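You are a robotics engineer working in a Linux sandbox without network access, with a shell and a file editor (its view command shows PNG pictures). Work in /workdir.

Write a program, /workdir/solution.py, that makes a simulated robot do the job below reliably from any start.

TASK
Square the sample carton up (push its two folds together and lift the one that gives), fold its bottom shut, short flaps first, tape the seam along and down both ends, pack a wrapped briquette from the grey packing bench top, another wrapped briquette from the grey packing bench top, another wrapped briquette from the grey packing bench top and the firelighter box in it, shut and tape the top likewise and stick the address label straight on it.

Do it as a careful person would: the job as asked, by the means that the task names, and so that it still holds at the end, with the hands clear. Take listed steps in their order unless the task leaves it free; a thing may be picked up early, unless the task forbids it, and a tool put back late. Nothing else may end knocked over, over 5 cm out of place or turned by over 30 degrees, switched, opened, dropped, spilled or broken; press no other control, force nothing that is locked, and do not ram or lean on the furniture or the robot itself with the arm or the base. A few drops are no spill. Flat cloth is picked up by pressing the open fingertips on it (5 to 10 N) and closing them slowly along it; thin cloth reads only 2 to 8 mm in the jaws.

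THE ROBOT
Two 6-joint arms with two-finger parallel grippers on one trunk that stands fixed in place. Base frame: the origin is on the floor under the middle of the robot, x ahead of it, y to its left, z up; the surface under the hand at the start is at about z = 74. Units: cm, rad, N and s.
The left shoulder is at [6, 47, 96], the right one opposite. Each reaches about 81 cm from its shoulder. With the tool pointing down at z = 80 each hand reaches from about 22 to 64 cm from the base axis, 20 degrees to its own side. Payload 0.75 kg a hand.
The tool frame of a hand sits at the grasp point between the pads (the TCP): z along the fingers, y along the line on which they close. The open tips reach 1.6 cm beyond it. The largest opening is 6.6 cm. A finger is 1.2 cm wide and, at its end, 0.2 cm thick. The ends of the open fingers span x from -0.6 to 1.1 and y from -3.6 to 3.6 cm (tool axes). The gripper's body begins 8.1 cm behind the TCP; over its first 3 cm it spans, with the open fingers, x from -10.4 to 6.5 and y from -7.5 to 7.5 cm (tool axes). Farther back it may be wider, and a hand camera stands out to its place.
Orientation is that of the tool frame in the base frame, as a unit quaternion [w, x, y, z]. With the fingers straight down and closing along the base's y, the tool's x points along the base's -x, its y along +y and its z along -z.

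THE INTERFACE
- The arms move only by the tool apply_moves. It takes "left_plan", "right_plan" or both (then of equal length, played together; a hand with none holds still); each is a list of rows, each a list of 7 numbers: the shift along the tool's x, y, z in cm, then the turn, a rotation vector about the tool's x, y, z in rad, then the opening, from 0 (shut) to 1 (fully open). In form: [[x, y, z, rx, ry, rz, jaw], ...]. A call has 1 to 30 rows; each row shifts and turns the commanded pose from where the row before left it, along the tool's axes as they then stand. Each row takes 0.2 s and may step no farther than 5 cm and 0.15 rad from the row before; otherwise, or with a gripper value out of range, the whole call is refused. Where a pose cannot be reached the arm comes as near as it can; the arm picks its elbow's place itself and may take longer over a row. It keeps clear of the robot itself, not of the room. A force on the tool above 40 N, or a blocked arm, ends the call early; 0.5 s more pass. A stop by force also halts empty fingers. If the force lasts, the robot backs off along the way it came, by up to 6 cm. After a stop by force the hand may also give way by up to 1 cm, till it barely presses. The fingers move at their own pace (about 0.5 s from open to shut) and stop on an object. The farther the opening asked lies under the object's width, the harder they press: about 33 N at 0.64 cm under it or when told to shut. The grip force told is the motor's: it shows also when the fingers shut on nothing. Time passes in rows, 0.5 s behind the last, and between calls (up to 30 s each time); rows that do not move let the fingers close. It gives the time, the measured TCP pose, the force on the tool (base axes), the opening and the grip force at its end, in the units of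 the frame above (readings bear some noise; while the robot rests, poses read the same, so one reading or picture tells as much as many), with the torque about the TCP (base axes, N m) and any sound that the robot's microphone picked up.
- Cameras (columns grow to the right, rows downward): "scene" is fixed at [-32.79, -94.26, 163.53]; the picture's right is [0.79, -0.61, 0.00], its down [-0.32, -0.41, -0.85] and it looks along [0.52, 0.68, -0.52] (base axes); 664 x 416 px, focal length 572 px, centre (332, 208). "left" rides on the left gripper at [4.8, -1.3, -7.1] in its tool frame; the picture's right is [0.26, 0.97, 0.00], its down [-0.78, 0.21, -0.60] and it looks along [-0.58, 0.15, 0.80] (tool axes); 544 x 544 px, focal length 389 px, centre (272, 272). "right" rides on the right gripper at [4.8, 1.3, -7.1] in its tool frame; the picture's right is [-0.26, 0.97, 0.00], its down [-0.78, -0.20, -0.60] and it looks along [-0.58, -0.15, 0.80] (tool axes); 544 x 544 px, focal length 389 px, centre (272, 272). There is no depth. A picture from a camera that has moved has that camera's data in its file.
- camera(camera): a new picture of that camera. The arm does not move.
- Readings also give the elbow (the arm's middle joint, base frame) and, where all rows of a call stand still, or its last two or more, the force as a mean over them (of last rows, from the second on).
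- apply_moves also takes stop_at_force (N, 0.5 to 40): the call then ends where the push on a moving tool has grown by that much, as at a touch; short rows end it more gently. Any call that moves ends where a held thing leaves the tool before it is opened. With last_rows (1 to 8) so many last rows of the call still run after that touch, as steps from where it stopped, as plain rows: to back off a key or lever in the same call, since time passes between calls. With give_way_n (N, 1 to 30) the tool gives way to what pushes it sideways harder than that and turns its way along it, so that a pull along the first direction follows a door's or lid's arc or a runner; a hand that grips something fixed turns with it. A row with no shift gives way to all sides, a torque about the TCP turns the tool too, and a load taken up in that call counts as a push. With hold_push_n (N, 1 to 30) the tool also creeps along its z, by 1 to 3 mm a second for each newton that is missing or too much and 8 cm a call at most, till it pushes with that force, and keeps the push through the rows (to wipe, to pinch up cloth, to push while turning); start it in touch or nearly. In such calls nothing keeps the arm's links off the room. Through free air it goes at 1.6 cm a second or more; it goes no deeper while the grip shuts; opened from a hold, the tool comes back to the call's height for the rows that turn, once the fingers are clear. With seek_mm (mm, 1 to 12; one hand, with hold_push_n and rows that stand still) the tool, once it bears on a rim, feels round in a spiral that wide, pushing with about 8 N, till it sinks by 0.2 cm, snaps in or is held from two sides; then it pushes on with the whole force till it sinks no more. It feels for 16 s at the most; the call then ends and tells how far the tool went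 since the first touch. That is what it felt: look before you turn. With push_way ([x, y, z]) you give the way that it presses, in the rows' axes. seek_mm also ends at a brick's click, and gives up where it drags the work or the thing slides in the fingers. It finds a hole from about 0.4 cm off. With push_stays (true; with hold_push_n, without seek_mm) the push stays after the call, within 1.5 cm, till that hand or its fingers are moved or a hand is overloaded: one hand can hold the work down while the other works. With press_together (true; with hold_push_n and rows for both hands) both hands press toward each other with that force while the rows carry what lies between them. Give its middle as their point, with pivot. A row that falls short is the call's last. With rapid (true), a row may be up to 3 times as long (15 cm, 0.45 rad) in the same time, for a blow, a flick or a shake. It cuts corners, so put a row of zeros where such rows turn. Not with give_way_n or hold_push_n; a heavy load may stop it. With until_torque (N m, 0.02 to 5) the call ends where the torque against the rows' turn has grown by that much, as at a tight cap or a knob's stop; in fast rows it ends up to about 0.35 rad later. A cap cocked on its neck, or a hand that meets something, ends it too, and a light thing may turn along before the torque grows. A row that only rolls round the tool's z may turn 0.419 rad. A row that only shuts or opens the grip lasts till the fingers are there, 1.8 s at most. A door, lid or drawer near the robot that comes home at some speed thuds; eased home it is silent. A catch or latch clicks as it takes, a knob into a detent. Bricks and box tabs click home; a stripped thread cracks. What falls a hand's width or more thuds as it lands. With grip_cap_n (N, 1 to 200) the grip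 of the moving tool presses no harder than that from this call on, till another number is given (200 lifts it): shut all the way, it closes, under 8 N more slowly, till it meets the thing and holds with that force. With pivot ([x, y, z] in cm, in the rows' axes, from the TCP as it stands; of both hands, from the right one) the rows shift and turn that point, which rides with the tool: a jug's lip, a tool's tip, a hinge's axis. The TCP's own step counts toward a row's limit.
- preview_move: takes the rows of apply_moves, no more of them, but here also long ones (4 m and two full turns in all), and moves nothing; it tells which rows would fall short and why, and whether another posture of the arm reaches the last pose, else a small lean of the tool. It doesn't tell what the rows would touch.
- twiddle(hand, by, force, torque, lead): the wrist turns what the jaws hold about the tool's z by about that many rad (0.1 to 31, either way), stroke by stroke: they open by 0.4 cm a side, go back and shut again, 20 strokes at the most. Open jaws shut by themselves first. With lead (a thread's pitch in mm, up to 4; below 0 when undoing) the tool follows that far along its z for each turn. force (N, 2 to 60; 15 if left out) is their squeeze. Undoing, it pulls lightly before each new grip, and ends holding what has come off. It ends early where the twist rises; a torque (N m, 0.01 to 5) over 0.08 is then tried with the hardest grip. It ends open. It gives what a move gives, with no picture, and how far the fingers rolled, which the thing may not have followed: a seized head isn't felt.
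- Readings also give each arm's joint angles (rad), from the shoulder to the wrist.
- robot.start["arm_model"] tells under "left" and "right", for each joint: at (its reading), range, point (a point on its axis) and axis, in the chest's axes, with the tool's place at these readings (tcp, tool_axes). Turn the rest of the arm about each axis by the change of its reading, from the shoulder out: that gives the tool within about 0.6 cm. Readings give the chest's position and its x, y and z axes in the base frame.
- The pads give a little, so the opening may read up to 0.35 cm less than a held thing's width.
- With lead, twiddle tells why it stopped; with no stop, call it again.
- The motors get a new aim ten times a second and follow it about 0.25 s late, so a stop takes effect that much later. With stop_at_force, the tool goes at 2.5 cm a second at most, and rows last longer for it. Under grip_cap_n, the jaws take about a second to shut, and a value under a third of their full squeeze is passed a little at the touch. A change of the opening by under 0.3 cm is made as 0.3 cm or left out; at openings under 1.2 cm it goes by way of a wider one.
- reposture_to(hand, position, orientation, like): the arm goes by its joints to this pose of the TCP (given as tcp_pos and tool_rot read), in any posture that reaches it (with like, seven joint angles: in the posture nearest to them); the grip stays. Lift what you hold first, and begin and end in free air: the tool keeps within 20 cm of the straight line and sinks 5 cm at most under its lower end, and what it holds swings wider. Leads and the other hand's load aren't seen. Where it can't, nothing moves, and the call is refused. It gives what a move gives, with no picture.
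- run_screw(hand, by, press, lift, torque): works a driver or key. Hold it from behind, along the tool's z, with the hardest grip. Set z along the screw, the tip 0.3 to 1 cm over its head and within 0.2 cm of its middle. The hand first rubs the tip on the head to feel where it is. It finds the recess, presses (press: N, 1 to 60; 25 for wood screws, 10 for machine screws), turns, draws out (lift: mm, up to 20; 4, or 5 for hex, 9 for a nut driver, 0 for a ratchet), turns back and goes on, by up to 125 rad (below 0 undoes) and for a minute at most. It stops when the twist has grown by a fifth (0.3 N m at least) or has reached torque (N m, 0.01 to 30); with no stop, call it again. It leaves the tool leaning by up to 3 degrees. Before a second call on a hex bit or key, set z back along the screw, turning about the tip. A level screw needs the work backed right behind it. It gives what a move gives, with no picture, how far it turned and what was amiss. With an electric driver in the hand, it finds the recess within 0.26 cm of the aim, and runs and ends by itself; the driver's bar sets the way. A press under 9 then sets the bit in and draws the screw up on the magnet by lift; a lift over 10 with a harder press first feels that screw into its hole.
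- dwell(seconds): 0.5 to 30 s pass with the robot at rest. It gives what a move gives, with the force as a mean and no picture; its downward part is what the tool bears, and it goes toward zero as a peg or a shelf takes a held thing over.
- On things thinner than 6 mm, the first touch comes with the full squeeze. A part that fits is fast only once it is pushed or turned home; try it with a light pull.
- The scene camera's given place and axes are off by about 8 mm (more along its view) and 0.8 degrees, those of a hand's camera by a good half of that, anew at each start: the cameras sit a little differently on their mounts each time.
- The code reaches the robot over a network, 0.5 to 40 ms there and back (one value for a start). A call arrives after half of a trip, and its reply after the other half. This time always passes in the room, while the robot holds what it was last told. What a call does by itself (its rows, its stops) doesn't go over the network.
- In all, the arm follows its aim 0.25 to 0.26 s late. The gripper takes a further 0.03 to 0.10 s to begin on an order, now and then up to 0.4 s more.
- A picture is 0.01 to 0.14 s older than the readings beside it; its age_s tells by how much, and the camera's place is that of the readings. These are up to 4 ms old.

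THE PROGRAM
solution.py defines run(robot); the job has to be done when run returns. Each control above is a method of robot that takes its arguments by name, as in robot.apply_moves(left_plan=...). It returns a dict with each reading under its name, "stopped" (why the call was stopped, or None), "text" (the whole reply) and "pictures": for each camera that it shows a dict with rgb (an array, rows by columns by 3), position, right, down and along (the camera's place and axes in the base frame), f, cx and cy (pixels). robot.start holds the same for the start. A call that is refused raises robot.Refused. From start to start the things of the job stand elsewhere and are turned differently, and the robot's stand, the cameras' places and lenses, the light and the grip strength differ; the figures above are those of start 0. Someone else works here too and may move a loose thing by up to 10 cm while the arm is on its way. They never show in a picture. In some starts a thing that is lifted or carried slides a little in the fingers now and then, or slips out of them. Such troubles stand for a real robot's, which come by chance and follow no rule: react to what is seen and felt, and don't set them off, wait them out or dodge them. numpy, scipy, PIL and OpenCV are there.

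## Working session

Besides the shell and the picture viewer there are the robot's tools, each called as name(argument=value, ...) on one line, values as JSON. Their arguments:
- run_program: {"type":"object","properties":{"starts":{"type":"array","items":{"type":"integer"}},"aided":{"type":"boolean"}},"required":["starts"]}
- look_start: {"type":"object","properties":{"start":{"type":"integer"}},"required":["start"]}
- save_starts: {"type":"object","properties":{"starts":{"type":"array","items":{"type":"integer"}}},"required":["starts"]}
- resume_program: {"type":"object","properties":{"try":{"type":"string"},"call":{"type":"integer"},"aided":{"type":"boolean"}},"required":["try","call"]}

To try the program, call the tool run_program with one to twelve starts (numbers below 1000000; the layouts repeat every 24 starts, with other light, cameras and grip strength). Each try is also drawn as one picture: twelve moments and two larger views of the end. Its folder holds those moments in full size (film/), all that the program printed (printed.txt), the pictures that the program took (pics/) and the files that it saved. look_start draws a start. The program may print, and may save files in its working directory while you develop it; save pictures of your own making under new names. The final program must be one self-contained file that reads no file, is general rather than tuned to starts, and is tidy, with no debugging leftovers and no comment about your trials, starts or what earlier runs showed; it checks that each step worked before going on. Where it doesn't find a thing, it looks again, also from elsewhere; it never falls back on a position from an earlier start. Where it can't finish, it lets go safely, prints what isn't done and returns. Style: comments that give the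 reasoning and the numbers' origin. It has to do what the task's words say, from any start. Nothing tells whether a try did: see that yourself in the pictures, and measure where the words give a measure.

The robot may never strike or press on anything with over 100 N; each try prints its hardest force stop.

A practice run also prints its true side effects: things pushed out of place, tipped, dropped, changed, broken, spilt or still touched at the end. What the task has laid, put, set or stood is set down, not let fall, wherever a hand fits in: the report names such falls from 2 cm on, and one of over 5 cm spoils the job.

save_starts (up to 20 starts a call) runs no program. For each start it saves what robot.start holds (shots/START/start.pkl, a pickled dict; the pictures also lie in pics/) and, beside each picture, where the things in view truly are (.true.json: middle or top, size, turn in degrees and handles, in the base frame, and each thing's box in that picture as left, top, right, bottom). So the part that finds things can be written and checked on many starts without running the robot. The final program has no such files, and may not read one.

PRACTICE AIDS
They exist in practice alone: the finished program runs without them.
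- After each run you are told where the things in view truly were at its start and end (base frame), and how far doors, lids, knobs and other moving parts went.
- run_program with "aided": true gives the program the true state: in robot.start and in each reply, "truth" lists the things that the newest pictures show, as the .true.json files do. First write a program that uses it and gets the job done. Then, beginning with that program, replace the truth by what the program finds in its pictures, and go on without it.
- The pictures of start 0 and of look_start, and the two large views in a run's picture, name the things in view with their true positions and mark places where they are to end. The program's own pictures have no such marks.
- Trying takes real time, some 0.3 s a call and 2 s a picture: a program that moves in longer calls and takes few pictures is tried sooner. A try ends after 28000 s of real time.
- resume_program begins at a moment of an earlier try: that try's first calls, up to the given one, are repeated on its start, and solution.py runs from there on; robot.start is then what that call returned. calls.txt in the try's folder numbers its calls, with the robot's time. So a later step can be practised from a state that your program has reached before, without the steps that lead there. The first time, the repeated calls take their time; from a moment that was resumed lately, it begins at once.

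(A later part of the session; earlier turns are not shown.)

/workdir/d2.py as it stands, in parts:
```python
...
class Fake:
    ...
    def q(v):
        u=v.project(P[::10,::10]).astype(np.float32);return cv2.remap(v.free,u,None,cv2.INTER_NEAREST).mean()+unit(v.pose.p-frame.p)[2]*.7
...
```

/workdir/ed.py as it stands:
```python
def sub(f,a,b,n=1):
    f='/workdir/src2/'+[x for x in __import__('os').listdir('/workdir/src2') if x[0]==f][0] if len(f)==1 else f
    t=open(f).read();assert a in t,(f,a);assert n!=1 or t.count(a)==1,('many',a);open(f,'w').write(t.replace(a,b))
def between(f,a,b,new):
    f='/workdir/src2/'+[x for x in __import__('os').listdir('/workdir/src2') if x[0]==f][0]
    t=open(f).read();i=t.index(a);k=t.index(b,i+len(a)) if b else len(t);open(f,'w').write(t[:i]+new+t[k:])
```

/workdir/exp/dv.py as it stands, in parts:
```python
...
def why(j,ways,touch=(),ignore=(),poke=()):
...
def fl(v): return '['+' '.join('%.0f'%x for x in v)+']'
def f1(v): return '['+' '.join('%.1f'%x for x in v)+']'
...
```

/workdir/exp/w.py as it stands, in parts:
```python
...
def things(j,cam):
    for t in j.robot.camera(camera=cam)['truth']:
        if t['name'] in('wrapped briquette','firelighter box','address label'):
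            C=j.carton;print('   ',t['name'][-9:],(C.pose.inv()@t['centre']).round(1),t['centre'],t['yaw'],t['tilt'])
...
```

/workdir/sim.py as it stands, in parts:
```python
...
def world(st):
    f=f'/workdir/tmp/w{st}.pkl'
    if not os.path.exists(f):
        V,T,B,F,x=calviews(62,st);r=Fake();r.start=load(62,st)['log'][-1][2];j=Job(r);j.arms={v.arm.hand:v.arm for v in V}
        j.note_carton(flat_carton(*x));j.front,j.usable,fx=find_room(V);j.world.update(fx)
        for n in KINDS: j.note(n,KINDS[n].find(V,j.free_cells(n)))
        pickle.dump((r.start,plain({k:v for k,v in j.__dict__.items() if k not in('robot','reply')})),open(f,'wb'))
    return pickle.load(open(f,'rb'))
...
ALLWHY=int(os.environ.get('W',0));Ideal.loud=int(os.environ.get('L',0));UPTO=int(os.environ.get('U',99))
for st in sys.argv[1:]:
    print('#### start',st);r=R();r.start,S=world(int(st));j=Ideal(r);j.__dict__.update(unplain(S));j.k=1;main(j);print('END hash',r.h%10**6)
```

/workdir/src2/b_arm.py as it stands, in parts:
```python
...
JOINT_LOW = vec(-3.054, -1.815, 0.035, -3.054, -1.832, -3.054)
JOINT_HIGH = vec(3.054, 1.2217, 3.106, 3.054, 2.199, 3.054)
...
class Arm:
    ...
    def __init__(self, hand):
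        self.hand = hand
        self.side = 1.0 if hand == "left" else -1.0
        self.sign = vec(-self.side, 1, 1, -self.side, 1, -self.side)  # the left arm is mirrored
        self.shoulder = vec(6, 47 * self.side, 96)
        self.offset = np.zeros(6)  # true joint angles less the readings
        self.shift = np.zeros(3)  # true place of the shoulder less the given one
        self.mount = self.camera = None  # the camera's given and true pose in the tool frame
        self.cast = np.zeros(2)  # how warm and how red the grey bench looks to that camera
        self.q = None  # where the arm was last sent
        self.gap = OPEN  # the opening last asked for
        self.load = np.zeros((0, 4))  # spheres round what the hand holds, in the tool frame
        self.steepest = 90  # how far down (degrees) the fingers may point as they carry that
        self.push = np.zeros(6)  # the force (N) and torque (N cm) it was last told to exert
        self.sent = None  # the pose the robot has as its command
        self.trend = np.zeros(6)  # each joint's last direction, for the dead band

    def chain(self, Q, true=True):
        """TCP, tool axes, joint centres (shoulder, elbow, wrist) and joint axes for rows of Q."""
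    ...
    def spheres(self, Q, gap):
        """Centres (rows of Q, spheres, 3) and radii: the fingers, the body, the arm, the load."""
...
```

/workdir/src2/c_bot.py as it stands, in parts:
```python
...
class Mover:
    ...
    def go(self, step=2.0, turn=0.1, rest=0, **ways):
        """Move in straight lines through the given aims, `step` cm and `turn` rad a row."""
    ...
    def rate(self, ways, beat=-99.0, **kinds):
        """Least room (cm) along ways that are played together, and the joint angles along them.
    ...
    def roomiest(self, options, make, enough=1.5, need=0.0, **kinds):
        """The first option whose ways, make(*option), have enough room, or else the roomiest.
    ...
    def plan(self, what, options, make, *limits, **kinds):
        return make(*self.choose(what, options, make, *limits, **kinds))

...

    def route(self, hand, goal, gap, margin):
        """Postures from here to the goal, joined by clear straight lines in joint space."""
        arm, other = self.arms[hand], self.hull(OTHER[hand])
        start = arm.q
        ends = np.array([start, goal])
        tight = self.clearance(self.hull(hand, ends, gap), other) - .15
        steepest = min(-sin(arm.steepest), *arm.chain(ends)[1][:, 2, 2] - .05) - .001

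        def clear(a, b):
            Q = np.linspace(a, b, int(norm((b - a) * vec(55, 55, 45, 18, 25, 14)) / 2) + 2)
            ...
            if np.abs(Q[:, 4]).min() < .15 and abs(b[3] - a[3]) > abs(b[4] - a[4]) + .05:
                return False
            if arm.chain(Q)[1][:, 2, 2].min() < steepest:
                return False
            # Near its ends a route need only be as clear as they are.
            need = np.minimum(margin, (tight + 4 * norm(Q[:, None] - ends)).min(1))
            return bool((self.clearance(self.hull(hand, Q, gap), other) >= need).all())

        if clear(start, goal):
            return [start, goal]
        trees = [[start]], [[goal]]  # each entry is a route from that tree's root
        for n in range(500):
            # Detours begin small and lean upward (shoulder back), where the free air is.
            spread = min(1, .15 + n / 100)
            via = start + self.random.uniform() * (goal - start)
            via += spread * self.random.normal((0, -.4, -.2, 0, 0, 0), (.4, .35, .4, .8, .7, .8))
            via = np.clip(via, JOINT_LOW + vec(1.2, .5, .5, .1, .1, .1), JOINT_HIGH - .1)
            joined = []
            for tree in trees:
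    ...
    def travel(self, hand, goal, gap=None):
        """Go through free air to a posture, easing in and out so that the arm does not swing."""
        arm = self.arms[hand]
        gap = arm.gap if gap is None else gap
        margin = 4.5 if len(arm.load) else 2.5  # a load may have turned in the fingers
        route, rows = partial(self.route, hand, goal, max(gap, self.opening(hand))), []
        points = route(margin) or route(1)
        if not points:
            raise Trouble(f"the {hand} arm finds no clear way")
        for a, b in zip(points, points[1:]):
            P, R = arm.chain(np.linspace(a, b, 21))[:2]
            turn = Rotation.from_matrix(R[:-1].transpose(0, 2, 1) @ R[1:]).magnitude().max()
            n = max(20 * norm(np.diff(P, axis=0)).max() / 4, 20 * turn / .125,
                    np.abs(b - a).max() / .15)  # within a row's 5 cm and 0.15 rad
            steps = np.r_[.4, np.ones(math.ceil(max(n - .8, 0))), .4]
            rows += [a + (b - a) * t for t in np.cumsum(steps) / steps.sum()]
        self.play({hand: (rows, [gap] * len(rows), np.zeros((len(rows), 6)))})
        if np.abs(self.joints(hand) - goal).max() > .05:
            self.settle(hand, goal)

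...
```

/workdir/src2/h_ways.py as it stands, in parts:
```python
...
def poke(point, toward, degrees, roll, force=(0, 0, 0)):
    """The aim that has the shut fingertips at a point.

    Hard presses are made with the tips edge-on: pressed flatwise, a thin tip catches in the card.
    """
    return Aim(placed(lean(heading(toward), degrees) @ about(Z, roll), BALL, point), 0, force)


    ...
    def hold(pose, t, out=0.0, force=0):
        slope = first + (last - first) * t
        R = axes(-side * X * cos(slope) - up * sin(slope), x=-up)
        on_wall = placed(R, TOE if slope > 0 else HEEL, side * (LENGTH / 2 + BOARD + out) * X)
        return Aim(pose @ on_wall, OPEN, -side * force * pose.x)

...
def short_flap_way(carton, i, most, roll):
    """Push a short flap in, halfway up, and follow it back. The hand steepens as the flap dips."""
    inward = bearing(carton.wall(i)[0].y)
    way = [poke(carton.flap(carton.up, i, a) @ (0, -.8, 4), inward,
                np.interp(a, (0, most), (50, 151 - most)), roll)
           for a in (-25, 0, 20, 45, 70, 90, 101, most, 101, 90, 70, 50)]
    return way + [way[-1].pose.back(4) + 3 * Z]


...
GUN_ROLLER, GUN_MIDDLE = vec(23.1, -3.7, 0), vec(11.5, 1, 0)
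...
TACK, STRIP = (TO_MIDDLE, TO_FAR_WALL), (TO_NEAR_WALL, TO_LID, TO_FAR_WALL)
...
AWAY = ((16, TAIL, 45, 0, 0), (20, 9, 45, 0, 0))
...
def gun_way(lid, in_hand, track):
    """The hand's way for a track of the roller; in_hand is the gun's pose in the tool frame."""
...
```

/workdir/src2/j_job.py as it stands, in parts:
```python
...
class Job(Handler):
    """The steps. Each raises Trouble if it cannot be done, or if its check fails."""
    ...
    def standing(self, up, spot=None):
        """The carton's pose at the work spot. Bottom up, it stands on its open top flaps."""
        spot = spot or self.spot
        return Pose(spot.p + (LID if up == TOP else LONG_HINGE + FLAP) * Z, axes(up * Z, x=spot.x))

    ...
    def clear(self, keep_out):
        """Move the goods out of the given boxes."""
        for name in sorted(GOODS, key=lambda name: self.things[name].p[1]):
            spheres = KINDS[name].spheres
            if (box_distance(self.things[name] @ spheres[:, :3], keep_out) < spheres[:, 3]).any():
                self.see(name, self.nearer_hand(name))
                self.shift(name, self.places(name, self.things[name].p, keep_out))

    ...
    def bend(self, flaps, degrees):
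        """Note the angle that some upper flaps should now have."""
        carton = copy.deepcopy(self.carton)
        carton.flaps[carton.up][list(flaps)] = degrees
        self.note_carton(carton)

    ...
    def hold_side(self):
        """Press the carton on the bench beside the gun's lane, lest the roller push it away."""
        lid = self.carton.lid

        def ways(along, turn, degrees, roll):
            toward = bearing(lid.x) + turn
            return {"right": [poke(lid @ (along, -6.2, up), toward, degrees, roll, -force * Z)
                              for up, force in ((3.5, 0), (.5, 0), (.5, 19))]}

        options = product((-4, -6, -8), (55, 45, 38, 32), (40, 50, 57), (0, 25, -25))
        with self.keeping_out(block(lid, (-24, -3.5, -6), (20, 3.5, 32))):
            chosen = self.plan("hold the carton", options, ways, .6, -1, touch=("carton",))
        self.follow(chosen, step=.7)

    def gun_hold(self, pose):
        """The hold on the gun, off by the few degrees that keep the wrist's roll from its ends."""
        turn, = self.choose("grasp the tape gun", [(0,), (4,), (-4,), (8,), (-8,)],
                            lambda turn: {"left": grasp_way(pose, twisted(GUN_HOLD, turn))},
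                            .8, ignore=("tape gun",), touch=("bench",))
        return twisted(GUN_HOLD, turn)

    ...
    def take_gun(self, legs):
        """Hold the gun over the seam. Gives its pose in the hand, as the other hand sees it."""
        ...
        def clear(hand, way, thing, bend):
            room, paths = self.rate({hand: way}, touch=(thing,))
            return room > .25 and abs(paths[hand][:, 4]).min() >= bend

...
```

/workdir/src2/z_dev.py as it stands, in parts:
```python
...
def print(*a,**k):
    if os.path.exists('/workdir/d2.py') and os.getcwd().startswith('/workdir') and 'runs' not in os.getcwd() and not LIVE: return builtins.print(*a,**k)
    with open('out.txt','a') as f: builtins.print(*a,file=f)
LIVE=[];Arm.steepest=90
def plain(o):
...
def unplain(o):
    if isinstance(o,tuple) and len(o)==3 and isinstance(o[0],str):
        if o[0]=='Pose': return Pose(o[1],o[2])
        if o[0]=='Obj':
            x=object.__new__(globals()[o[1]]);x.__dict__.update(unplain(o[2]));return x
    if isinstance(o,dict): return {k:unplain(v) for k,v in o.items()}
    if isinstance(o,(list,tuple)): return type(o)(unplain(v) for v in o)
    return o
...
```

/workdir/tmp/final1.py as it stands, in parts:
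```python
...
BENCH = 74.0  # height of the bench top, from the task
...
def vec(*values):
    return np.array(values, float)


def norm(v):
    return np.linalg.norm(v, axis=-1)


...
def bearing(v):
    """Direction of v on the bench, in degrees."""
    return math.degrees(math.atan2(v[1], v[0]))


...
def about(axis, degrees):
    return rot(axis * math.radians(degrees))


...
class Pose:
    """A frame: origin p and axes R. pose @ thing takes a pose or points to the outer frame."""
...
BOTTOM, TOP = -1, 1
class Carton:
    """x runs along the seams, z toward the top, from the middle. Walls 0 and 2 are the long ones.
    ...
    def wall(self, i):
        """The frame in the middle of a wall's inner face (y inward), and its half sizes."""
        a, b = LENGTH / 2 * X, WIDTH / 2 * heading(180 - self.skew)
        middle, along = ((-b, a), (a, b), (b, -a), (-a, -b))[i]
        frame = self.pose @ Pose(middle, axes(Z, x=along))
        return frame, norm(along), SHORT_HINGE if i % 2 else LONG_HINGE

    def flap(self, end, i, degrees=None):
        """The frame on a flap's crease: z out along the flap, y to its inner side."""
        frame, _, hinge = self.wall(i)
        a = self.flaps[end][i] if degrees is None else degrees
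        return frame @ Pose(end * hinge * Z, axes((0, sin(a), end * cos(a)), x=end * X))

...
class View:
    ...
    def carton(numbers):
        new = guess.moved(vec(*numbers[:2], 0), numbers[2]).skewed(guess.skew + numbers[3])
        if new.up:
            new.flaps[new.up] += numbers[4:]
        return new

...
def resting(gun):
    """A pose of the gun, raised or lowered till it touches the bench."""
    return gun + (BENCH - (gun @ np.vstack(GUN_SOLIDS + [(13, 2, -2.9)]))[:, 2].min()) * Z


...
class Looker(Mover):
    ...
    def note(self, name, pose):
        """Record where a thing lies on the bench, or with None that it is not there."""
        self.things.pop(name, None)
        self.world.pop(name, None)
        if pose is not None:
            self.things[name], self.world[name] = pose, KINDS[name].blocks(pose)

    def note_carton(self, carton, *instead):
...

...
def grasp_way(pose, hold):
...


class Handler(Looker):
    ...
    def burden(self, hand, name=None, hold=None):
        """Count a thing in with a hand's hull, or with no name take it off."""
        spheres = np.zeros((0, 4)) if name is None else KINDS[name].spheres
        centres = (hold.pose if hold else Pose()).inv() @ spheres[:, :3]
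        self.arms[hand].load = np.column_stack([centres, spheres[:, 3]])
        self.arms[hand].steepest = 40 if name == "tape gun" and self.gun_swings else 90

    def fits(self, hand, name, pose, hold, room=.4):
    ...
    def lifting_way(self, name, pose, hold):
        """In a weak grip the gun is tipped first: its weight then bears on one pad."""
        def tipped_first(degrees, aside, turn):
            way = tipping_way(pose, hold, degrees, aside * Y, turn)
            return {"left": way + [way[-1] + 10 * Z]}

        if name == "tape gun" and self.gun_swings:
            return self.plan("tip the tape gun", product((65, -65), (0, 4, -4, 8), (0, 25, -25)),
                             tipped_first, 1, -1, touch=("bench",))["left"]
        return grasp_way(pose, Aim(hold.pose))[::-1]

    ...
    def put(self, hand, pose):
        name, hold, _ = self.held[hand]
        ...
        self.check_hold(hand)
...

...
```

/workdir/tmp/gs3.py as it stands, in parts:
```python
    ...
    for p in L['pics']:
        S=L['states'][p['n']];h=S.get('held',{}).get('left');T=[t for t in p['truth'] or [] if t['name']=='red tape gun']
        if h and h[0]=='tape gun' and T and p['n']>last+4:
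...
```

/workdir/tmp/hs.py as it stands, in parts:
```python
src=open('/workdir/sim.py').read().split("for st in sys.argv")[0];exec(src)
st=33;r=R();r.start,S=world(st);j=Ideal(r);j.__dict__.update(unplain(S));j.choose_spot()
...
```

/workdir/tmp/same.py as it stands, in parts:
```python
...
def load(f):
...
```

```bash
cd /workdir && rm -rf tmp/src2_105 && cp -r src2 tmp/src2_105 && cat > tmp/e1.py <<'E'
from ed import *
sub('j','''        options = product((-4, -6, -8), (55, 45, 38, 32), (40, 50, 57), (0, 25, -25))
''','''        options = [*product((-4, -6, -8), (55, 45, 38, 32), (40, 50, 57), (0, 25, -25)),
                   *product((-9.3,), (38, 32, 26), (57, 64), (0, -25))]  # at the end of its reach
''')
sub('h','''    inward = bearing(carton.wall(i)[0].y)
''','''    inward, flaps = bearing(carton.wall(i)[0].y), carton.flaps[carton.up]
    if flaps[i] > 30 > flaps[4 - i]:  # only the other one is still up, so this hand backs the wall
        return [poke(carton.flap(carton.up, i, 0) @ (0, -.8 - out, -1.5), inward, 50, roll)
                for out in (2, *[0] * 11, 2)]
''')
sub('b','''        self.steepest = 90  # how far down (degrees) the fingers may point as they carry that
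''','''        self.steepest = 90  # how far down (degrees) the fingers may point as they carry that
        self.haven = None  # for a heavy load: the place on the bench where a fall does least harm
''')
sub('c','''    def route(self, hand, goal, gap, margin):
''','''    def careful_vias(self, hand, goal):
        """Postures by which to take a heavy load to the goal, the best first.

        The best keep it low over its haven, and the fingers level, so that it does not swing.
        """
        arm, parts = self.arms[hand], np.linspace(.1, 1, 7)[:, None, None]
        vias = self.random.normal((arm.q + goal) / 2, (.25, .35, .35, .45, .4, .5), (3000, 6))
        vias, cost = np.clip(vias, JOINT_LOW + .1, JOINT_HIGH - .1), 0
        for end in (arm.q, goal):
            P, R = arm.chain((end + parts * (vias - end)).reshape(-1, 6))[:2]
            off = norm((P + R @ arm.load[:, :3].mean(0) - arm.haven) / (10, 10, 30))
            risk = (off ** 2 + 3 * R[:, 2, 2] ** 2).reshape(len(parts), -1)
            cost += risk.mean(0) * norm(vias - end)
        return vias[np.argsort(cost)[:300]]

    def route(self, hand, goal, gap, margin):
''')
sub('c','''        if clear(start, goal):
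            return [start, goal]
''','''        far = arm.haven is not None and norm(goal - start) > 1.5
        for via in self.careful_vias(hand, goal) if far else ():
            if clear(start, via) and clear(via, goal):
                return [start, via, goal]
        if clear(start, goal):
            return [start, goal]
''')
sub('c','''            steps = np.r_[.4, np.ones(math.ceil(max(n - .8, 0))), .4]
''','''            n *= 1 if arm.haven is None else 2
            steps = np.r_[.4, np.ones(math.ceil(max(n - .8, 0))), .4]
''')
sub('i','''        self.arms[hand].load = np.column_stack([centres, spheres[:, 3]])
        self.arms[hand].steepest = 40 if name == "tape gun" and self.gun_swings else 90
''','''        arm, gun = self.arms[hand], name == "tape gun"
        arm.load = np.column_stack([centres, spheres[:, 3]])
        arm.steepest = 40 if gun and self.gun_swings else 90
        arm.haven = vec(40, 52, BENCH) if gun else None  # the open bench before the left shoulder
''')
E
PYTHONPATH=. python3 tmp/e1.py; sed -i 's/^LIVE=\[\];Arm.steepest=90/LIVE=[];Arm.steepest=90;Arm.haven=None/' src2/z_dev.py
cat > tmp/gr.py <<'E'
src=open('/workdir/sim.py').read().split("for st in sys.argv")[0];exec(src)
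WS=[24,25,26,27,28,53,30,31,56,33,58,59,60,61,39,64,65,67,44,69,70,71,86,90,105]
class T(Ideal):
    rows=[]
    def travel(s,hand,goal,gap=None):
        s.on=len(s.arms[hand].load)>0;t=time.time();super().travel(hand,goal,gap);s.on=False
    def play(s,paths,rest=0):
        if getattr(s,'on',0):
            a=s.arms['left'];Q=np.array(paths['left'][0]);P,Rr=a.chain(Q)[:2];M=P+Rr@a.load[:,:3].mean(0)
            if len(Q)>5: s.o+=' |n%d x%.0f-%.0f y%.0f-%.0f z%.0f st%.0f up%.1f'%(len(Q),M[:,0].min(),M[:,0].max(),M[:,1].min(),M[:,1].max(),M[:,2].max(),M[Rr[:,2,2]<-.7,2].max(initial=0),Rr[:,2,0].max())
        return super().play(paths,rest)
    def choose_spot(s): Job.choose_spot(s)
    def choose(s,what,*a,**k):
        o=super().choose(what,*a,**k)
        if what.startswith('tip'): s.o+=' %+d'%o[0]
        return o
for st in WS:
    r=R();r.start,S=world(st);j=T(r);j.__dict__.update(unplain(S));j.choose_spot();j.gun_home=g=j.things['tape gun'];j.o=''
    c=Carton(j.standing(BOTTOM),90);c.flaps[BOTTOM][:]=52,84,52,84;j.note_carton(c);lay=st%24;st=int(sys.argv[1]);t=time.time()
    try:
        ih=j.take_gun(TACK);j.bend((0,2),90);j.go(left=gun_way(c.lid,ih,AWAY[1:]));j.put('left',j.held['left'][2])
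    except Trouble as e: j.o+=str(e)
    print(lay,fl([*(g@GUN_MIDDLE)[:2]]),'q%.1f'%j.arms['left'].q[5],j.o,'%.0fs'%(time.time()-t))
E
./py tmp/gr.py 0 > tmp/g0 & ./py tmp/gr.py 1 > tmp/g1; wait; cat tmp/g0 tmp/g1
```

```text
0 [49 72] q3.0  |n59 x39-52 y33-72 z111 st105 up0.3 |n56 x41-51 y46-72 z111 st97 up0.2 1s
1 [48 56] q-2.7  |n64 x41-51 y29-56 z115 st100 up0.3 |n72 x43-50 y42-60 z111 st95 up0.4 2s
2 [46 56] q-2.7  |n64 x41-50 y29-56 z115 st99 up0.3 |n71 x42-48 y42-60 z111 st94 up0.4 2s
3 [41 52] q-3.0  |n69 x41-45 y30-55 z114 st102 up0.4 |n73 x39-47 y42-59 z111 st94 up0.4 2s
4 [37 52] q-3.0  |n71 x39-44 y30-55 z114 st101 up0.4 |n76 x38-47 y42-57 z111 st98 up0.5 2s
5 [47 54] q-2.9  |n64 x41-50 y28-55 z115 st99 up0.3 |n83 x39-49 y42-56 z111 st93 up0.2 2s
6 [43 45] q-2.6  |n86 x38-54 y26-50 z132 st104 up0.2 |n92 x44-56 y41-48 z129 st105 up0.5 4s
7 [56 73] q2.9  |n56 x40-58 y31-72 z111 st105 up0.1 |n57 x46-57 y44-73 z111 st92 up0.1 3s
8 [39 50] q-2.8  |n70 x41-45 y29-55 z114 st101 up0.4 |n77 x41-48 y42-56 z111 st93 up0.4 2s
9 [37 64] q2.4  |n52 x37-43 y36-63 z111 st99 up0.1 |n49 x39-44 y49-63 z111 st93 up0.2 0s
10 [38 47] q-2.8  |n74 x39-44 y29-55 z116 st103 up0.6 |n77 x40-47 y42-55 z111 st96 up0.5 2s
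11 [39 56] q2.9  |n55 x40-44 y30-56 z113 st104 up0.3 |n50 x41-46 y44-58 z111 st93 up0.4 1s
12 [42 52] q-2.8  |n71 x41-46 y29-58 z118 st101 up0.4 |n73 x43-49 y42-57 z111 st93 up0.3 2s
13 [38 52] q-3.0  |n68 x40-44 y30-58 z114 st102 up0.4 |n74 x40-48 y42-56 z111 st95 up0.4 1s
15 [39 61] q2.9  |n58 x38-45 y34-61 z112 st98 up0.2 |n52 x40-44 y47-61 z111 st95 up0.3 0s
16 [45 60] q2.9  |n57 x38-49 y32-59 z119 st104 up0.5 |n51 x41-47 y45-60 z111 st93 up0.3 1s
17 [42 50] q-3.0  |n73 x43-48 y30-57 z113 st102 up0.5 |n76 x44-50 y43-59 z111 st93 up0.4 2s
19 [47 52] q2.8  |n54 x40-50 y29-51 z117 st104 up0.3 |n50 x40-48 y42-52 z111 st93 up0.1 1s
20 [49 53] q-2.9  |n68 x37-51 y29-53 z110 st99 up0.2 |n82 x39-50 y42-56 z111 st93 up0.2 1s
21 [56 68] q2.6  |n55 x39-58 y31-67 z115 st106 up0.1 |n59 x37-58 y44-67 z111 st94 up0.1 2s
22 [37 61] q2.8  |n57 x38-43 y34-61 z112 st101 up0.2 |n52 x39-43 y47-62 z111 st95 up0.4 0s
23 [38 56] q3.0  |n55 x40-45 y30-55 z114 st100 up0.3 |n52 x40-47 y43-56 z111 st95 up0.4 1s
14 [38 52] q-3.0  |n69 x40-44 y30-59 z114 st102 up0.4 |n75 x40-48 y42-56 z111 st95 up0.4 1s
18 [38 46] q-2.9  |n87 x40-45 y29-50 z122 st110 up0.4 |n82 x40-47 y42-55 z115 st99 up0.6 3s
9 [37 64] q2.4  |n53 x37-43 y36-63 z114 st100 up0.1 |n49 x39-46 y49-63 z111 st93 up0.2 1s
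0 [49 72] q3.0  -65 |n91 x39-65 y33-72 z128 st0 up0.9 -65 |n96 x32-55 y40-76 z137 st0 up0.9 1s
1 [48 56] q-2.7  +65 |n85 x41-51 y29-57 z114 st0 up0.8 +65 |n91 x45-52 y42-60 z111 st0 up0.8 1s
2 [46 56] q-2.7  +65 |n87 x41-57 y29-56 z114 st0 up0.8 +65 |n95 x47-53 y42-57 z111 st0 up0.9 1s
3 [41 52] q-3.0  +65 |n104 x36-50 y30-57 z128 st0 up1.0 +65 |n99 x41-48 y42-60 z114 st0 up0.9 1s
4 [37 52] q-3.0  +65 |n99 x35-44 y30-57 z126 st0 up1.0 +65 |n130 x36-58 y42-57 z150 st0 up1.0 2s
5 [47 54] q-2.9  +65 |n85 x41-51 y27-59 z113 st0 up0.9 +65 |n100 x45-56 y36-60 z123 st0 up0.8 1s
6 [43 45] q-2.6  +65 |n99 x39-45 y27-53 z127 st0 up1.0 +65 |n139 x28-58 y40-53 z156 st0 up1.0 2s
7 [56 73] q2.9  -65 |n80 x40-64 y31-68 z132 st0 up0.9 -65 |n109 x41-62 y34-74 z132 st0 up0.9 1s
8 [39 50] q-2.8  +65 |n89 x38-46 y29-59 z112 st0 up0.8 +65 |n97 x38-48 y42-60 z116 st0 up0.9 1s
9 [37 64] q2.4  -65 |n112 x37-50 y36-58 z138 st0 up1.0 -65 |n106 x37-59 y33-60 z135 st0 up0.8 1s
10 [38 47] q-2.8  +65 |n101 x38-43 y29-59 z115 st0 up0.8 +65 |n115 x38-58 y33-59 z142 st0 up1.0 2s
11 [39 56] q2.9  -65 |n92 x15-47 y27-50 z149 st0 up1.0 -65 |n100 x41-56 y21-49 z137 st0 up1.0 1s
12 [42 52] q-2.8  +65 |n108 x31-45 y29-63 z140 st0 up1.0 +65 |n100 x41-49 y42-60 z111 st0 up0.9 1s
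13 [38 52] q-3.0  +65 |n122 x33-51 y30-64 z135 st0 up1.0 +65 |n96 x38-47 y42-59 z114 st0 up0.8 1s
15 [39 61] q2.9  -65 |n104 x12-56 y34-61 z158 st0 up0.9 -65 |n107 x29-49 y47-65 z161 st0 up1.0 1s
16 [45 60] q2.9  -65 |n80 x38-49 y32-61 z120 st0 up0.8 -65 |n122 x17-49 y37-61 z148 st0 up0.8 1s
17 [42 50] q-3.0  +65 |n88 x43-50 y30-59 z112 st0 up0.8 +65 |n93 x42-51 y43-59 z111 st0 up0.8 1s
19 [47 52] q2.8  -65 |n80 x41-52 y29-45 z134 st0 up0.8 -65 |n113 x36-56 y33-50 z168 st0 up0.8 1s
20 [49 53] q-2.9  +65 |n121 x23-50 y20-58 z152 st0 up1.0 +65 |n89 x43-50 y42-58 z111 st0 up0.9 1s
21 [56 68] q2.6  -65 |n70 x39-62 y31-72 z122 st0 up0.9 -65 |n86 x44-67 y44-73 z126 st0 up0.8 1s
22 [37 61] q2.8  -65 |n90 x38-49 y34-61 z119 st0 up0.8 -65 |n111 x31-54 y47-62 z165 st0 up0.8 1s
23 [38 56] q3.0  -65 |n93 x40-52 y22-52 z126 st0 up0.8 -65 |n100 x31-47 y38-63 z135 st0 up0.8 1s
14 [38 52] q-3.0  +65 |n98 x36-50 y30-61 z132 st0 up1.0 +65 |n93 x38-48 y42-59 z113 st0 up0.8 1s
18 [38 46] q-2.9  +65 |n105 x33-43 y29-59 z133 st0 up0.8 +65 |n95 x38-58 y42-59 z117 st0 up0.9 2s
9 [37 64] q2.4  -65 |n106 x30-52 y36-61 z132 st0 up0.8 -65 |n89 x37-62 y45-58 z131 st0 up0.8 2s
```

```bash
cd /workdir && cat > tmp/e1.py <<'E'
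from ed import *
sub('i','''            return self.plan("tip the tape gun", product((65, -65), (0, 4, -4, 8), (0, 25, -25)),
                             tipped_first, 1, -1, touch=("bench",))["left"]
''','''            # If there is room, it is swung round as well, which shortens its way through the air.
            options = [(62 * way, aside, turn * way) for turn in (55, 40, 30)
                       for aside in (0, 4, -4, 8, -8, 12) for way in (1, -1)]
            options += product((65, -65), (0, 4, -4, 8), (0, 25, -25))
            return self.plan("tip the tape gun", options, tipped_first, 1, -1,
                             touch=("bench",))["left"]
''')
E
PYTHONPATH=. python3 tmp/e1.py; sed -i "s/s.o+=' %+d'%o\[0\]/s.o+=' '+fl(o)/" tmp/gr.py; ./py tmp/gr.py 1
```

```text
0 [49 72] q3.0  [-62 -4 -55] |n95 x39-53 y33-57 z136 st0 up0.8 [-62 -4 -55] |n104 x37-62 y46-66 z163 st0 up0.9 1s
1 [48 56] q-2.7  [62 -4 55] |n118 x22-43 y20-58 z151 st0 up0.4 [62 -4 55] |n157 x7-60 y41-59 z176 st0 up0.9 5s
2 [46 56] q-2.7  [62 -4 55] |n97 x35-52 y29-63 z118 st0 up0.8 [62 -4 55] |n142 x37-48 y38-59 z136 st0 up1.0 4s
3 [41 52] q-3.0  [62 0 55] |n82 x36-44 y30-62 z116 st0 up0.9 [62 0 55] |n116 x35-55 y42-62 z129 st0 up1.0 4s
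4 [37 52] q-3.0  [62 -4 55] |n93 x31-49 y30-57 z116 st0 up0.8 [62 -4 55] |n125 x31-47 y39-57 z119 st0 up0.9 4s
5 [47 54] q-2.9  [62 -4 55] |n114 x39-57 y28-58 z116 st0 up1.0 [62 -4 55] |n101 x38-60 y42-58 z121 st0 up0.9 2s
6 [43 45] q-2.6  [65 8 0] |n99 x39-45 y27-53 z127 st0 up1.0 [65 8 0] |n139 x28-58 y40-53 z156 st0 up1.0 2s
7 [56 73] q2.9  [-65 -4 0] |n80 x40-64 y31-68 z132 st0 up0.9 [-65 -4 0] |n109 x41-62 y34-74 z132 st0 up0.9 1s
8 [39 50] q-2.8  [62 0 55] |n121 x23-46 y29-60 z113 st0 up1.0 [62 0 55] |n130 x32-59 y42-61 z126 st0 up0.8 3s
9 [37 64] q2.4  [-62 0 -55] |n89 x16-46 y36-70 z112 st0 up0.0 [-62 0 -55] |n150 x18-49 y32-54 z151 st0 up1.0 1s
10 [38 47] q-2.8  [62 4 40] |n101 x36-53 y29-58 z125 st0 up0.9 [62 4 40] |n124 x35-55 y42-58 z111 st0 up0.9 2s
11 [39 56] q2.9  [-62 0 -55] |n103 x38-57 y30-60 z123 st0 up0.9 [-62 0 -55] |n127 x37-56 y30-57 z135 st0 up1.0 1s
12 [42 52] q-2.8  [62 0 55] |n118 x35-54 y29-60 z115 st0 up0.9 [62 0 55] |n97 x34-58 y42-60 z119 st0 up0.9 1s
13 [38 52] q-3.0  [62 0 55] |n118 x28-54 y30-62 z134 st0 up0.8 [62 0 55] |n106 x33-54 y42-61 z117 st0 up0.9 1s
15 [39 61] q2.9  [-62 0 -55] |n106 x20-40 y34-65 z123 st0 up0.0 [-62 0 -55] |n113 x37-57 y38-57 z128 st0 up0.9 1s
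16 [45 60] q2.9  [-62 0 -55] |n77 x31-46 y31-47 z139 st0 up0.8 [-62 0 -55] |n109 x29-60 y28-54 z142 st0 up1.0 1s
17 [42 50] q-3.0  [62 0 55] |n83 x37-47 y30-61 z111 st0 up0.8 [62 0 55] |n124 x37-59 y43-60 z128 st0 up1.0 7s
19 [47 52] q2.8  [-62 0 -40] |n80 x41-64 y29-43 z132 st0 up0.8 [-62 0 -40] |n131 x26-64 y41-48 z173 st0 up0.9 1s
20 [49 53] q-2.9  [62 0 55] |n115 x36-48 y29-62 z136 st0 up1.0 [62 0 55] |n155 x8-58 y42-62 z153 st0 up0.9 2s
21 [56 68] q2.6  [-65 0 25] |n70 x39-62 y31-72 z122 st0 up0.9 [-65 0 25] |n86 x44-67 y44-73 z126 st0 up0.8 1s
22 [37 61] q2.8  [-62 0 -55] |n101 x14-40 y25-49 z144 st0 up0.8 [-62 0 -55] |n159 x-31-51 y23-49 z169 st0 up0.9 2s
23 [38 56] q3.0  [-62 0 -55] |n80 x37-50 y30-43 z132 st0 up0.8 [-62 0 -55] |n108 x36-61 y31-46 z148 st0 up0.8 1s
14 [38 52] q-3.0  [62 0 55] |n128 x25-53 y28-62 z112 st0 up0.9 [62 0 55] |n106 x32-53 y42-61 z115 st0 up0.9 2s
18 [38 46] q-2.9  [62 4 40] |n93 x30-45 y29-58 z130 st0 up0.9 [62 4 40] |n111 x36-63 y37-58 z141 st0 up1.0 4s
9 [37 64] q2.4  [-62 0 -55] |n89 x23-38 y36-71 z128 st0 up0.0 [-62 0 -55] |n127 x32-58 y38-55 z132 st0 up0.9 2s
```

```bash
cd /workdir && sed -i 's/(62 \* way, aside, turn \* way) for turn in (55, 40, 30)/(62 * way, aside, -turn * way) for turn in (65, 50, 35)/' src2/i_hand.py; ./py tmp/gr.py 1
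```

```text
0 [49 72] q3.0  [-62 0 65] |n80 x39-48 y33-80 z117 st0 up0.8 [-62 0 65] |n100 x19-46 y46-80 z155 st0 up1.0 1s
1 [48 56] q-2.7  [62 8 -65] |n95 x40-51 y29-52 z124 st0 up0.8 [62 8 -65] |n92 x40-50 y42-56 z111 st0 up0.9 1s
2 [46 56] q-2.7  [62 8 -65] |n95 x40-49 y29-51 z124 st0 up0.8 [62 8 -65] |n92 x39-48 y42-56 z111 st0 up0.9 1s
3 [41 52] q-3.0  [65 0 25] |n104 x36-50 y30-57 z128 st0 up1.0 [65 0 25] |n99 x41-48 y42-60 z114 st0 up0.9 1s
4 [37 52] q-3.0  [65 0 25] |n99 x35-44 y30-57 z126 st0 up1.0 [65 0 25] |n130 x36-58 y42-57 z150 st0 up1.0 2s
5 [47 54] q-2.9  [62 8 -65] |n93 x40-49 y27-52 z112 st0 up0.9 [62 8 -65] |n89 x38-47 y42-56 z111 st0 up0.9 1s
6 [43 45] q-2.6  [65 8 0] |n99 x39-45 y27-53 z127 st0 up1.0 [65 8 0] |n139 x28-58 y40-53 z156 st0 up1.0 2s
7 [56 73] q2.9  [-62 -4 65] |n83 x40-55 y31-79 z116 st0 up0.8 [-62 -4 65] |n97 x22-49 y44-79 z156 st0 up1.0 1s
8 [39 50] q-2.8  [65 4 25] |n89 x38-46 y29-59 z112 st0 up0.8 [65 4 25] |n97 x38-48 y42-60 z116 st0 up0.9 1s
9 [37 64] q2.4  [-62 -4 35] |n113 x37-46 y36-69 z132 st0 up0.9 [-62 -4 35] |n112 x27-54 y43-71 z150 st0 up1.0 1s
10 [38 47] q-2.8  [65 8 25] |n101 x38-43 y29-59 z115 st0 up0.8 [65 8 25] |n115 x38-58 y33-59 z142 st0 up1.0 2s
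11 [39 56] q2.9  [-65 0 -25] |n92 x15-47 y27-50 z149 st0 up1.0 [-65 0 -25] |n100 x41-56 y21-49 z137 st0 up1.0 1s
12 [42 52] q-2.8  [62 12 -50] |n86 x41-49 y29-53 z115 st0 up0.8 [62 12 -50] |n89 x38-47 y42-57 z111 st0 up0.8 1s
13 [38 52] q-3.0  [65 0 25] |n122 x33-51 y30-64 z135 st0 up1.0 [65 0 25] |n96 x38-47 y42-59 z114 st0 up0.8 1s
15 [39 61] q2.9  [-62 4 35] |n109 x11-47 y34-72 z158 st0 up1.0 [-62 4 35] |n133 x32-47 y47-72 z156 st0 up1.0 1s
16 [45 60] q2.9  [-62 -4 50] |n87 x38-46 y32-65 z120 st0 up0.9 [-62 -4 50] |n88 x27-47 y45-65 z153 st0 up1.0 1s
17 [42 50] q-3.0  [62 8 -35] |n95 x40-49 y30-53 z126 st0 up0.9 [62 8 -35] |n89 x38-49 y43-57 z111 st0 up0.9 2s
19 [47 52] q2.8  [-62 -4 65] |n83 x31-45 y28-60 z136 st0 up0.8 [-62 -4 65] |n101 x30-50 y33-60 z139 st0 up0.9 1s
20 [49 53] q-2.9  [62 12 -50] |n107 x38-50 y29-53 z124 st0 up0.8 [62 12 -50] |n89 x38-48 y42-55 z111 st0 up0.8 1s
21 [56 68] q2.6  [-62 0 65] |n74 x39-56 y31-80 z119 st0 up0.9 [-62 0 65] |n90 x44-56 y44-80 z146 st0 up1.0 1s
22 [37 61] q2.8  [-65 0 0] |n90 x38-49 y34-61 z119 st0 up0.8 [-65 0 0] |n111 x31-54 y47-62 z165 st0 up0.8 1s
23 [38 56] q3.0  [-65 0 -25] |n93 x40-52 y22-52 z126 st0 up0.8 [-65 0 -25] |n100 x31-47 y38-63 z135 st0 up0.8 1s
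14 [38 52] q-3.0  [65 0 25] |n98 x36-50 y30-61 z132 st0 up1.0 [65 0 25] |n93 x38-48 y42-59 z113 st0 up0.8 1s
18 [38 46] q-2.9  [65 8 25] |n105 x33-43 y29-59 z133 st0 up0.8 [65 8 25] |n95 x38-58 y42-59 z117 st0 up0.9 2s
9 [37 64] q2.4  [-62 -4 50] |n81 x36-47 y36-70 z115 st0 up0.9 [-62 -4 50] |n131 x-9-51 y29-70 z161 st0 up0.9 1s
```

```bash
cd /workdir && cat > tmp/gr2.py <<'E'
src=open('/workdir/tmp/gr.py').read().split("for st in WS")[0];exec(src)
for st in WS:
    r=R();r.start,S=world(st);j=T(r);j.__dict__.update(unplain(S));j.choose_spot();j.gun_home=g=j.things['tape gun'];j.o=''
    c=Carton(j.standing(BOTTOM),90);c.flaps[BOTTOM][:]=52,84,52,84;j.note_carton(c);hold=j.gun_hold(g);q=j.rate({'left':grasp_way(g,hold)},99)[1]['left'][-1];way=np.sign(q[5]);j.note('tape gun',None);j.burden('left','tape gun',hold)
    def mk(deg,ax,ay,turn,pw):
        W=[resting(Pose(g.p+t*vec(ax,ay,0)+6*g.x-about(Z,t*turn)@g.x*6,about(Z,t*turn)@g.R@about(X,t**pw*deg)))@hold.pose for t in np.linspace(0,1,7)]
        return {'left':W+[W[-1]+8*Z]}
    m,b=j.roomiest([(60*way,ax,ay,-t*way,pw) for ax,ay in sorted(product((0,4,8),(0,5,-5,10,-10,15)),key=lambda a:np.hypot(*a)) for t in (30,50,70) for pw in (2,)],mk,1,-9,touch=('bench',))
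    print(st%24,fl(g.p[:2]),'%.1f'%m,fl(b),why(j,mk(*b),touch=('bench',)),f1(j.rate(mk(*b),99)[1]['left'][-1]))
E
./py tmp/gr2.py
```

```text
Traceback (most recent call last):
  File "/workdir/tmp/gr2.py", line 9, in <module>
    print(st%24,fl(g.p[:2]),'%.1f'%m,fl(b),why(j,mk(*b),touch=('bench',)),f1(j.rate(mk(*b),99)[1]['left'][-1]))
                                     ~~^^^
  File "/workdir/exp/dv.py", line 42, in fl
    def fl(v): return '['+' '.join('%.0f'%x for x in v)+']'
                                                     ^
TypeError: 'NoneType' object is not iterable
```

```bash
cd /workdir && sed -i 's/for t in (30,50,70) for pw in (2,)/for t in (30,-30,50,-50,70,-70) for pw in (2,)/; s/mk,1,-9,/mk,1,-99,/' tmp/gr2.py; ./py tmp/gr2.py
```

```text
Traceback (most recent call last):
  File "/workdir/tmp/gr2.py", line 9, in <module>
    print(st%24,fl(g.p[:2]),'%.1f'%m,fl(b),why(j,mk(*b),touch=('bench',)),f1(j.rate(mk(*b),99)[1]['left'][-1]))
                                     ~~^^^
  File "/workdir/exp/dv.py", line 42, in fl
    def fl(v): return '['+' '.join('%.0f'%x for x in v)+']'
                                                     ^
TypeError: 'NoneType' object is not iterable
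```

```bash
cd /workdir && sed -n 80,180p src2/b_arm.py; sed -i 's/^    m,b=j.roomiest/    if st==24: print(f1(q));[print(t,why(j,mk(60*way,0,0,t,2)),"\\n",j.rate(mk(60*way,0,0,t,2),99)[1]["left"][::2].round(1)) for t in (-50,)]\n    m,b=j.roomiest/' tmp/gr2.py;  ./py tmp/gr2.py
```

```text
    def sag(self, q, push=np.zeros(6)):
        """How far each joint gives under a push and the links' weights (kg, of a ViperX 300)."""
        p, R, centres, joint_axes = self.chain(q, False)
        (s, e, w), z = [c[0] for c in centres], R[0, :, 2]
        joints, torque = np.array([s, s, e, w, w, w]), np.zeros(6)
        links = ((.79, s + .68 * (e - s)), (.32, e + .35 * (w - e)), (.41, e + .84 * (w - e)),
                 (.115, w + 4.7 * z), (.6, w + 11 * z))
        for n, (mass, centre) in enumerate(links, 2):
            torque[:n] += mass * .0981 * np.cross(centre - joints[:n], joint_axes[0, :n])[:, 2]
        pushing = ((np.cross(p - joints, push[:3]) + push[3:]) * joint_axes[0]).sum(1) / 100
        return SAG_PER_NM * torque - GIVE_PER_NM * pushing

    def solve(self, P, R, roll=None, flip=1, straight=.12):
        """Joint angles along the tool places P and axes R, without a jump of the wrist.

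        The forearm's roll goes on from `roll`, else `flip` picks one of the two wrist postures.
        Where the wrist is bent by less than `straight` the roll follows only in part: an exact
        answer would spin it round for the sake of a degree.
        """
        z = R[:, :, 2]
        for _ in range(2):
            w = P - HAND * z - self.shoulder - self.shift
            d = np.clip(norm(w), 1, UPPER_ARM + FOREARM - 1e-6)
            slope = np.arctan2(np.hypot(w[:, 0], w[:, 1]), w[:, 2])
            upper = slope - np.arccos((UPPER_ARM**2 + d * d - FOREARM**2) / (2 * UPPER_ARM * d))
            lower = slope + np.arccos((FOREARM**2 + d * d - UPPER_ARM**2) / (2 * FOREARM * d))
            waist = np.arctan2(w[:, 1], w[:, 0])
            fore = spin(2, waist) @ spin(1, lower - np.pi / 2)
            M = fore.transpose(0, 2, 1) @ R @ TOOL_IN_WRIST.T
            exact = np.arctan2(flip * M[:, 1, 0], -flip * M[:, 2, 0])
            now = exact[0] if roll is None else (roll + self.offset[3]) * self.sign[3]
            rolls = np.zeros(len(P))
            for i, bent in enumerate(1 - M[:, 0, 0] ** 2):
                missing = (exact[i] - now + np.pi / 2) % np.pi - np.pi / 2
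                now += missing * min(1, bent / straight**2)
                rolls[i] = now
            pitch = np.arctan2(M[:, 1, 0] * np.sin(rolls) - M[:, 2, 0] * np.cos(rolls), M[:, 0, 0])
            wrist = spin(0, rolls) @ spin(1, pitch)
            z = (fore @ wrist)[:, :, 0]
        rest = wrist.transpose(0, 2, 1) @ M
        twist = np.unwrap(np.arctan2(rest[:, 2, 1] - rest[:, 1, 2], rest[:, 1, 1] + rest[:, 2, 2]))
        upper -= ELBOW_OFFSET
        angles = np.column_stack([waist, upper, lower - upper, rolls, pitch, twist])
        return angles * self.sign - self.offset

    def spheres(self, Q, gap):
        """Centres (rows of Q, spheres, 3) and radii: the fingers, the body, the arm, the load."""
        p, R, (shoulder, elbow, wrist), _ = self.chain(Q)
        lens = vec((5.2, -1.4 * self.side, -8, 1.3))
        parts = np.vstack([FINGER, FINGER * vec(1, -1, 1, 1), BODY, lens, self.load])
        local = np.tile(parts[:, :3], (len(p), 1, 1))
        local[:, :FINGERS, 1] += np.reshape(gap, (-1, 1)) / 2 * np.sign(parts[:FINGERS, 1])
        centres = p[:, None] + local @ R.transpose(0, 2, 1)
        links = [elbow + t * (wrist - elbow) for t in (0, .2, .4, .55, .7, .85)]
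        links += [shoulder + t * (elbow - shoulder) for t in (.6, .8)]
        n = len(parts) - len(self.load)
        return (np.concatenate([centres[:, :n], np.stack(links, 1), centres[:, n:]], 1),
                np.r_[parts[:n, 3], np.full(len(links), 3.4), parts[n:, 3]])


FINGERS = 2 * len(FINGER)  # so many of an arm's spheres are the fingers'
ARM = FINGERS + len(BODY) + 9  # and so many its own, before those of its load


def joint_room(Q):
    """Least angle left to a joint's end. The elbow's is 0.3 rad short of the stretched arm."""
    low = JOINT_LOW.copy()
    low[2] = ELBOW_OFFSET + 0.3
    return np.minimum(Q - low, JOINT_HIGH - Q).min()


def wrist_room(Q):
    """A nearly straight wrist counts as little room (cm); one at an end, or spinning, as none."""
    spinning = np.abs(np.diff(Q[:, 3])).max(initial=0)
    to_end = np.minimum(Q - JOINT_LOW, JOINT_HIGH - Q)[:, 3:].min()
    return min(0.6 + 5 * np.abs(Q[:, 4]).min(), 6 * (0.75 - spinning), 200 * (to_end - .02))


class Aim:
    """A point of a hand's way: its pose, its opening (None: as before) and the force it exerts."""

    def __init__(self, pose, gap=None, force=(0, 0, 0), at=(0, 0, 0)):
        self.pose, self.gap = pose, gap
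        self.push = np.r_[force, np.cross(pose.R @ at, force)]


def interpolate(ways, step, turn):
    """Cut lists of aims, one for each hand and played together, into rows: P, R, gaps, pushes."""
    count = max(len(way) for way in ways.values())
    ways = {hand: way + way[-1:] * (count - len(way)) for hand, way in ways.items()}
    rows = {hand: [(a.pose.p, a.pose.R, a.gap, a.push)] for hand, (a, *_) in ways.items()}
    for k in range(1, count):
        legs = {hand: (b.pose.p - a.pose.p, rotvec(a.pose.R.T @ b.pose.R), b.push - a.push)
                for hand, way in ways.items() for a, b in [way[k - 1:k + 1]]}
        n = max(1, *(math.ceil(max(norm(d) / step, norm(v) / turn, norm(f[:3]) / 3))
                     for d, v, f in legs.values()))
        for hand, (d, v, f) in legs.items():
            a, b = ways[hand][k - 1:k + 1]
            rows[hand] += [(a.pose.p + d * t, a.pose.R @ rot(v * t), b.gap, a.push + f * t)
                           for t in np.arange(1, n + 1) / n]
[-0.5 0.6 1.8 -0.0 0.7 3.0]
-50  l/15: joint5 r10 -27.7; wrist -280.7; bench r1 s42 -0.8; 
 [[-0.5  0.6  1.8 -0.   0.7  3. ]
 [-0.5  0.5  1.8 -0.2  0.7  2.9]
 [-0.4  0.5  1.9 -0.4  0.6  3. ]
 [-0.3  0.5  2.  -0.8  0.5  3.3]
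 [-0.3  0.4  2.2 -1.5  0.5  3.9]
 [-0.2  0.5  2.3 -2.1  0.8  4.4]
 [-0.2  0.4  2.3 -2.1  0.8  4.3]
 [-0.2  0.3  2.3 -1.9  0.7  4.1]]Traceback (most recent call last):
  File "/workdir/tmp/gr2.py", line 10, in <module>
    print(st%24,fl(g.p[:2]),'%.1f'%m,fl(b),why(j,mk(*b),touch=('bench',)),f1(j.rate(mk(*b),99)[1]['left'][-1]))
                                     ~~^^^
  File "/workdir/exp/dv.py", line 42, in fl
    def fl(v): return '['+' '.join('%.0f'%x for x in v)+']'
                                                     ^
TypeError: 'NoneType' object is not iterable
```

```bash
cd /workdir && sed -i 's/for t in (-50,)\]/for t in (50,75,90)]/' tmp/gr2.py;  ./py tmp/gr2.py 2>&1 | head -30
```

```text
[-0.5 0.6 1.8 -0.0 0.7 3.0]
50  l/15: joint3 r14 -14.9; wrist -153.0; bench r1 s42 -0.8; 
 [[-0.5  0.6  1.8 -3.2 -0.8 -0.1]
 [-0.5  0.6  1.8 -3.3 -0.9  0.3]
 [-0.4  0.6  1.7 -3.5 -1.   0.6]
 [-0.3  0.7  1.5 -3.6 -1.3  0.8]
 [-0.3  0.9  1.3 -3.7 -1.6  1. ]
 [-0.3  1.2  0.8 -3.8 -2.1  1. ]
 [-0.3  1.1  0.9 -3.8 -2.1  0.9]
 [-0.3  1.   0.9 -3.8 -2.2  0.9]]
75  l/17: joint4 r16 -15.6; wrist -160.1; bench r2 s42 -0.8; 
 [[-0.5  0.6  1.8 -3.2 -0.8 -0.1]
 [-0.5  0.6  1.8 -3.2 -0.8  0.1]
 [-0.5  0.6  1.7 -3.3 -0.9  0.5]
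 [-0.4  0.6  1.6 -3.4 -1.1  0.8]
 [-0.4  0.8  1.4 -3.5 -1.4  1. ]
 [-0.4  1.   1.  -3.5 -1.8  1.1]
 [-0.4  1.5  0.2 -3.6 -2.5  1.1]
 [-0.4  1.4  0.2 -3.6 -2.6  1.1]
 [-0.4  1.3  0.2 -3.7 -2.6  1. ]]
90  l/18: joint4 r17 -16.9; wrist -173.3; bench r2 s42 -0.8; 
 [[-0.5  0.6  1.8 -3.2 -0.8 -0.1]
 [-0.5  0.6  1.8 -3.2 -0.8  0.2]
 [-0.5  0.6  1.7 -3.3 -0.9  0.6]
 [-0.4  0.6  1.6 -3.4 -1.1  0.9]
 [-0.4  0.8  1.3 -3.4 -1.5  1.1]
 [-0.4  1.   0.9 -3.4 -1.9  1.3]
 [-0.5  1.4  0.4 -3.4 -2.4  1.3]
 [-0.5  1.4  0.2 -3.4 -2.6  1.4]
 [-0.5  1.4  0.2 -3.4 -2.6  1.4]]
```

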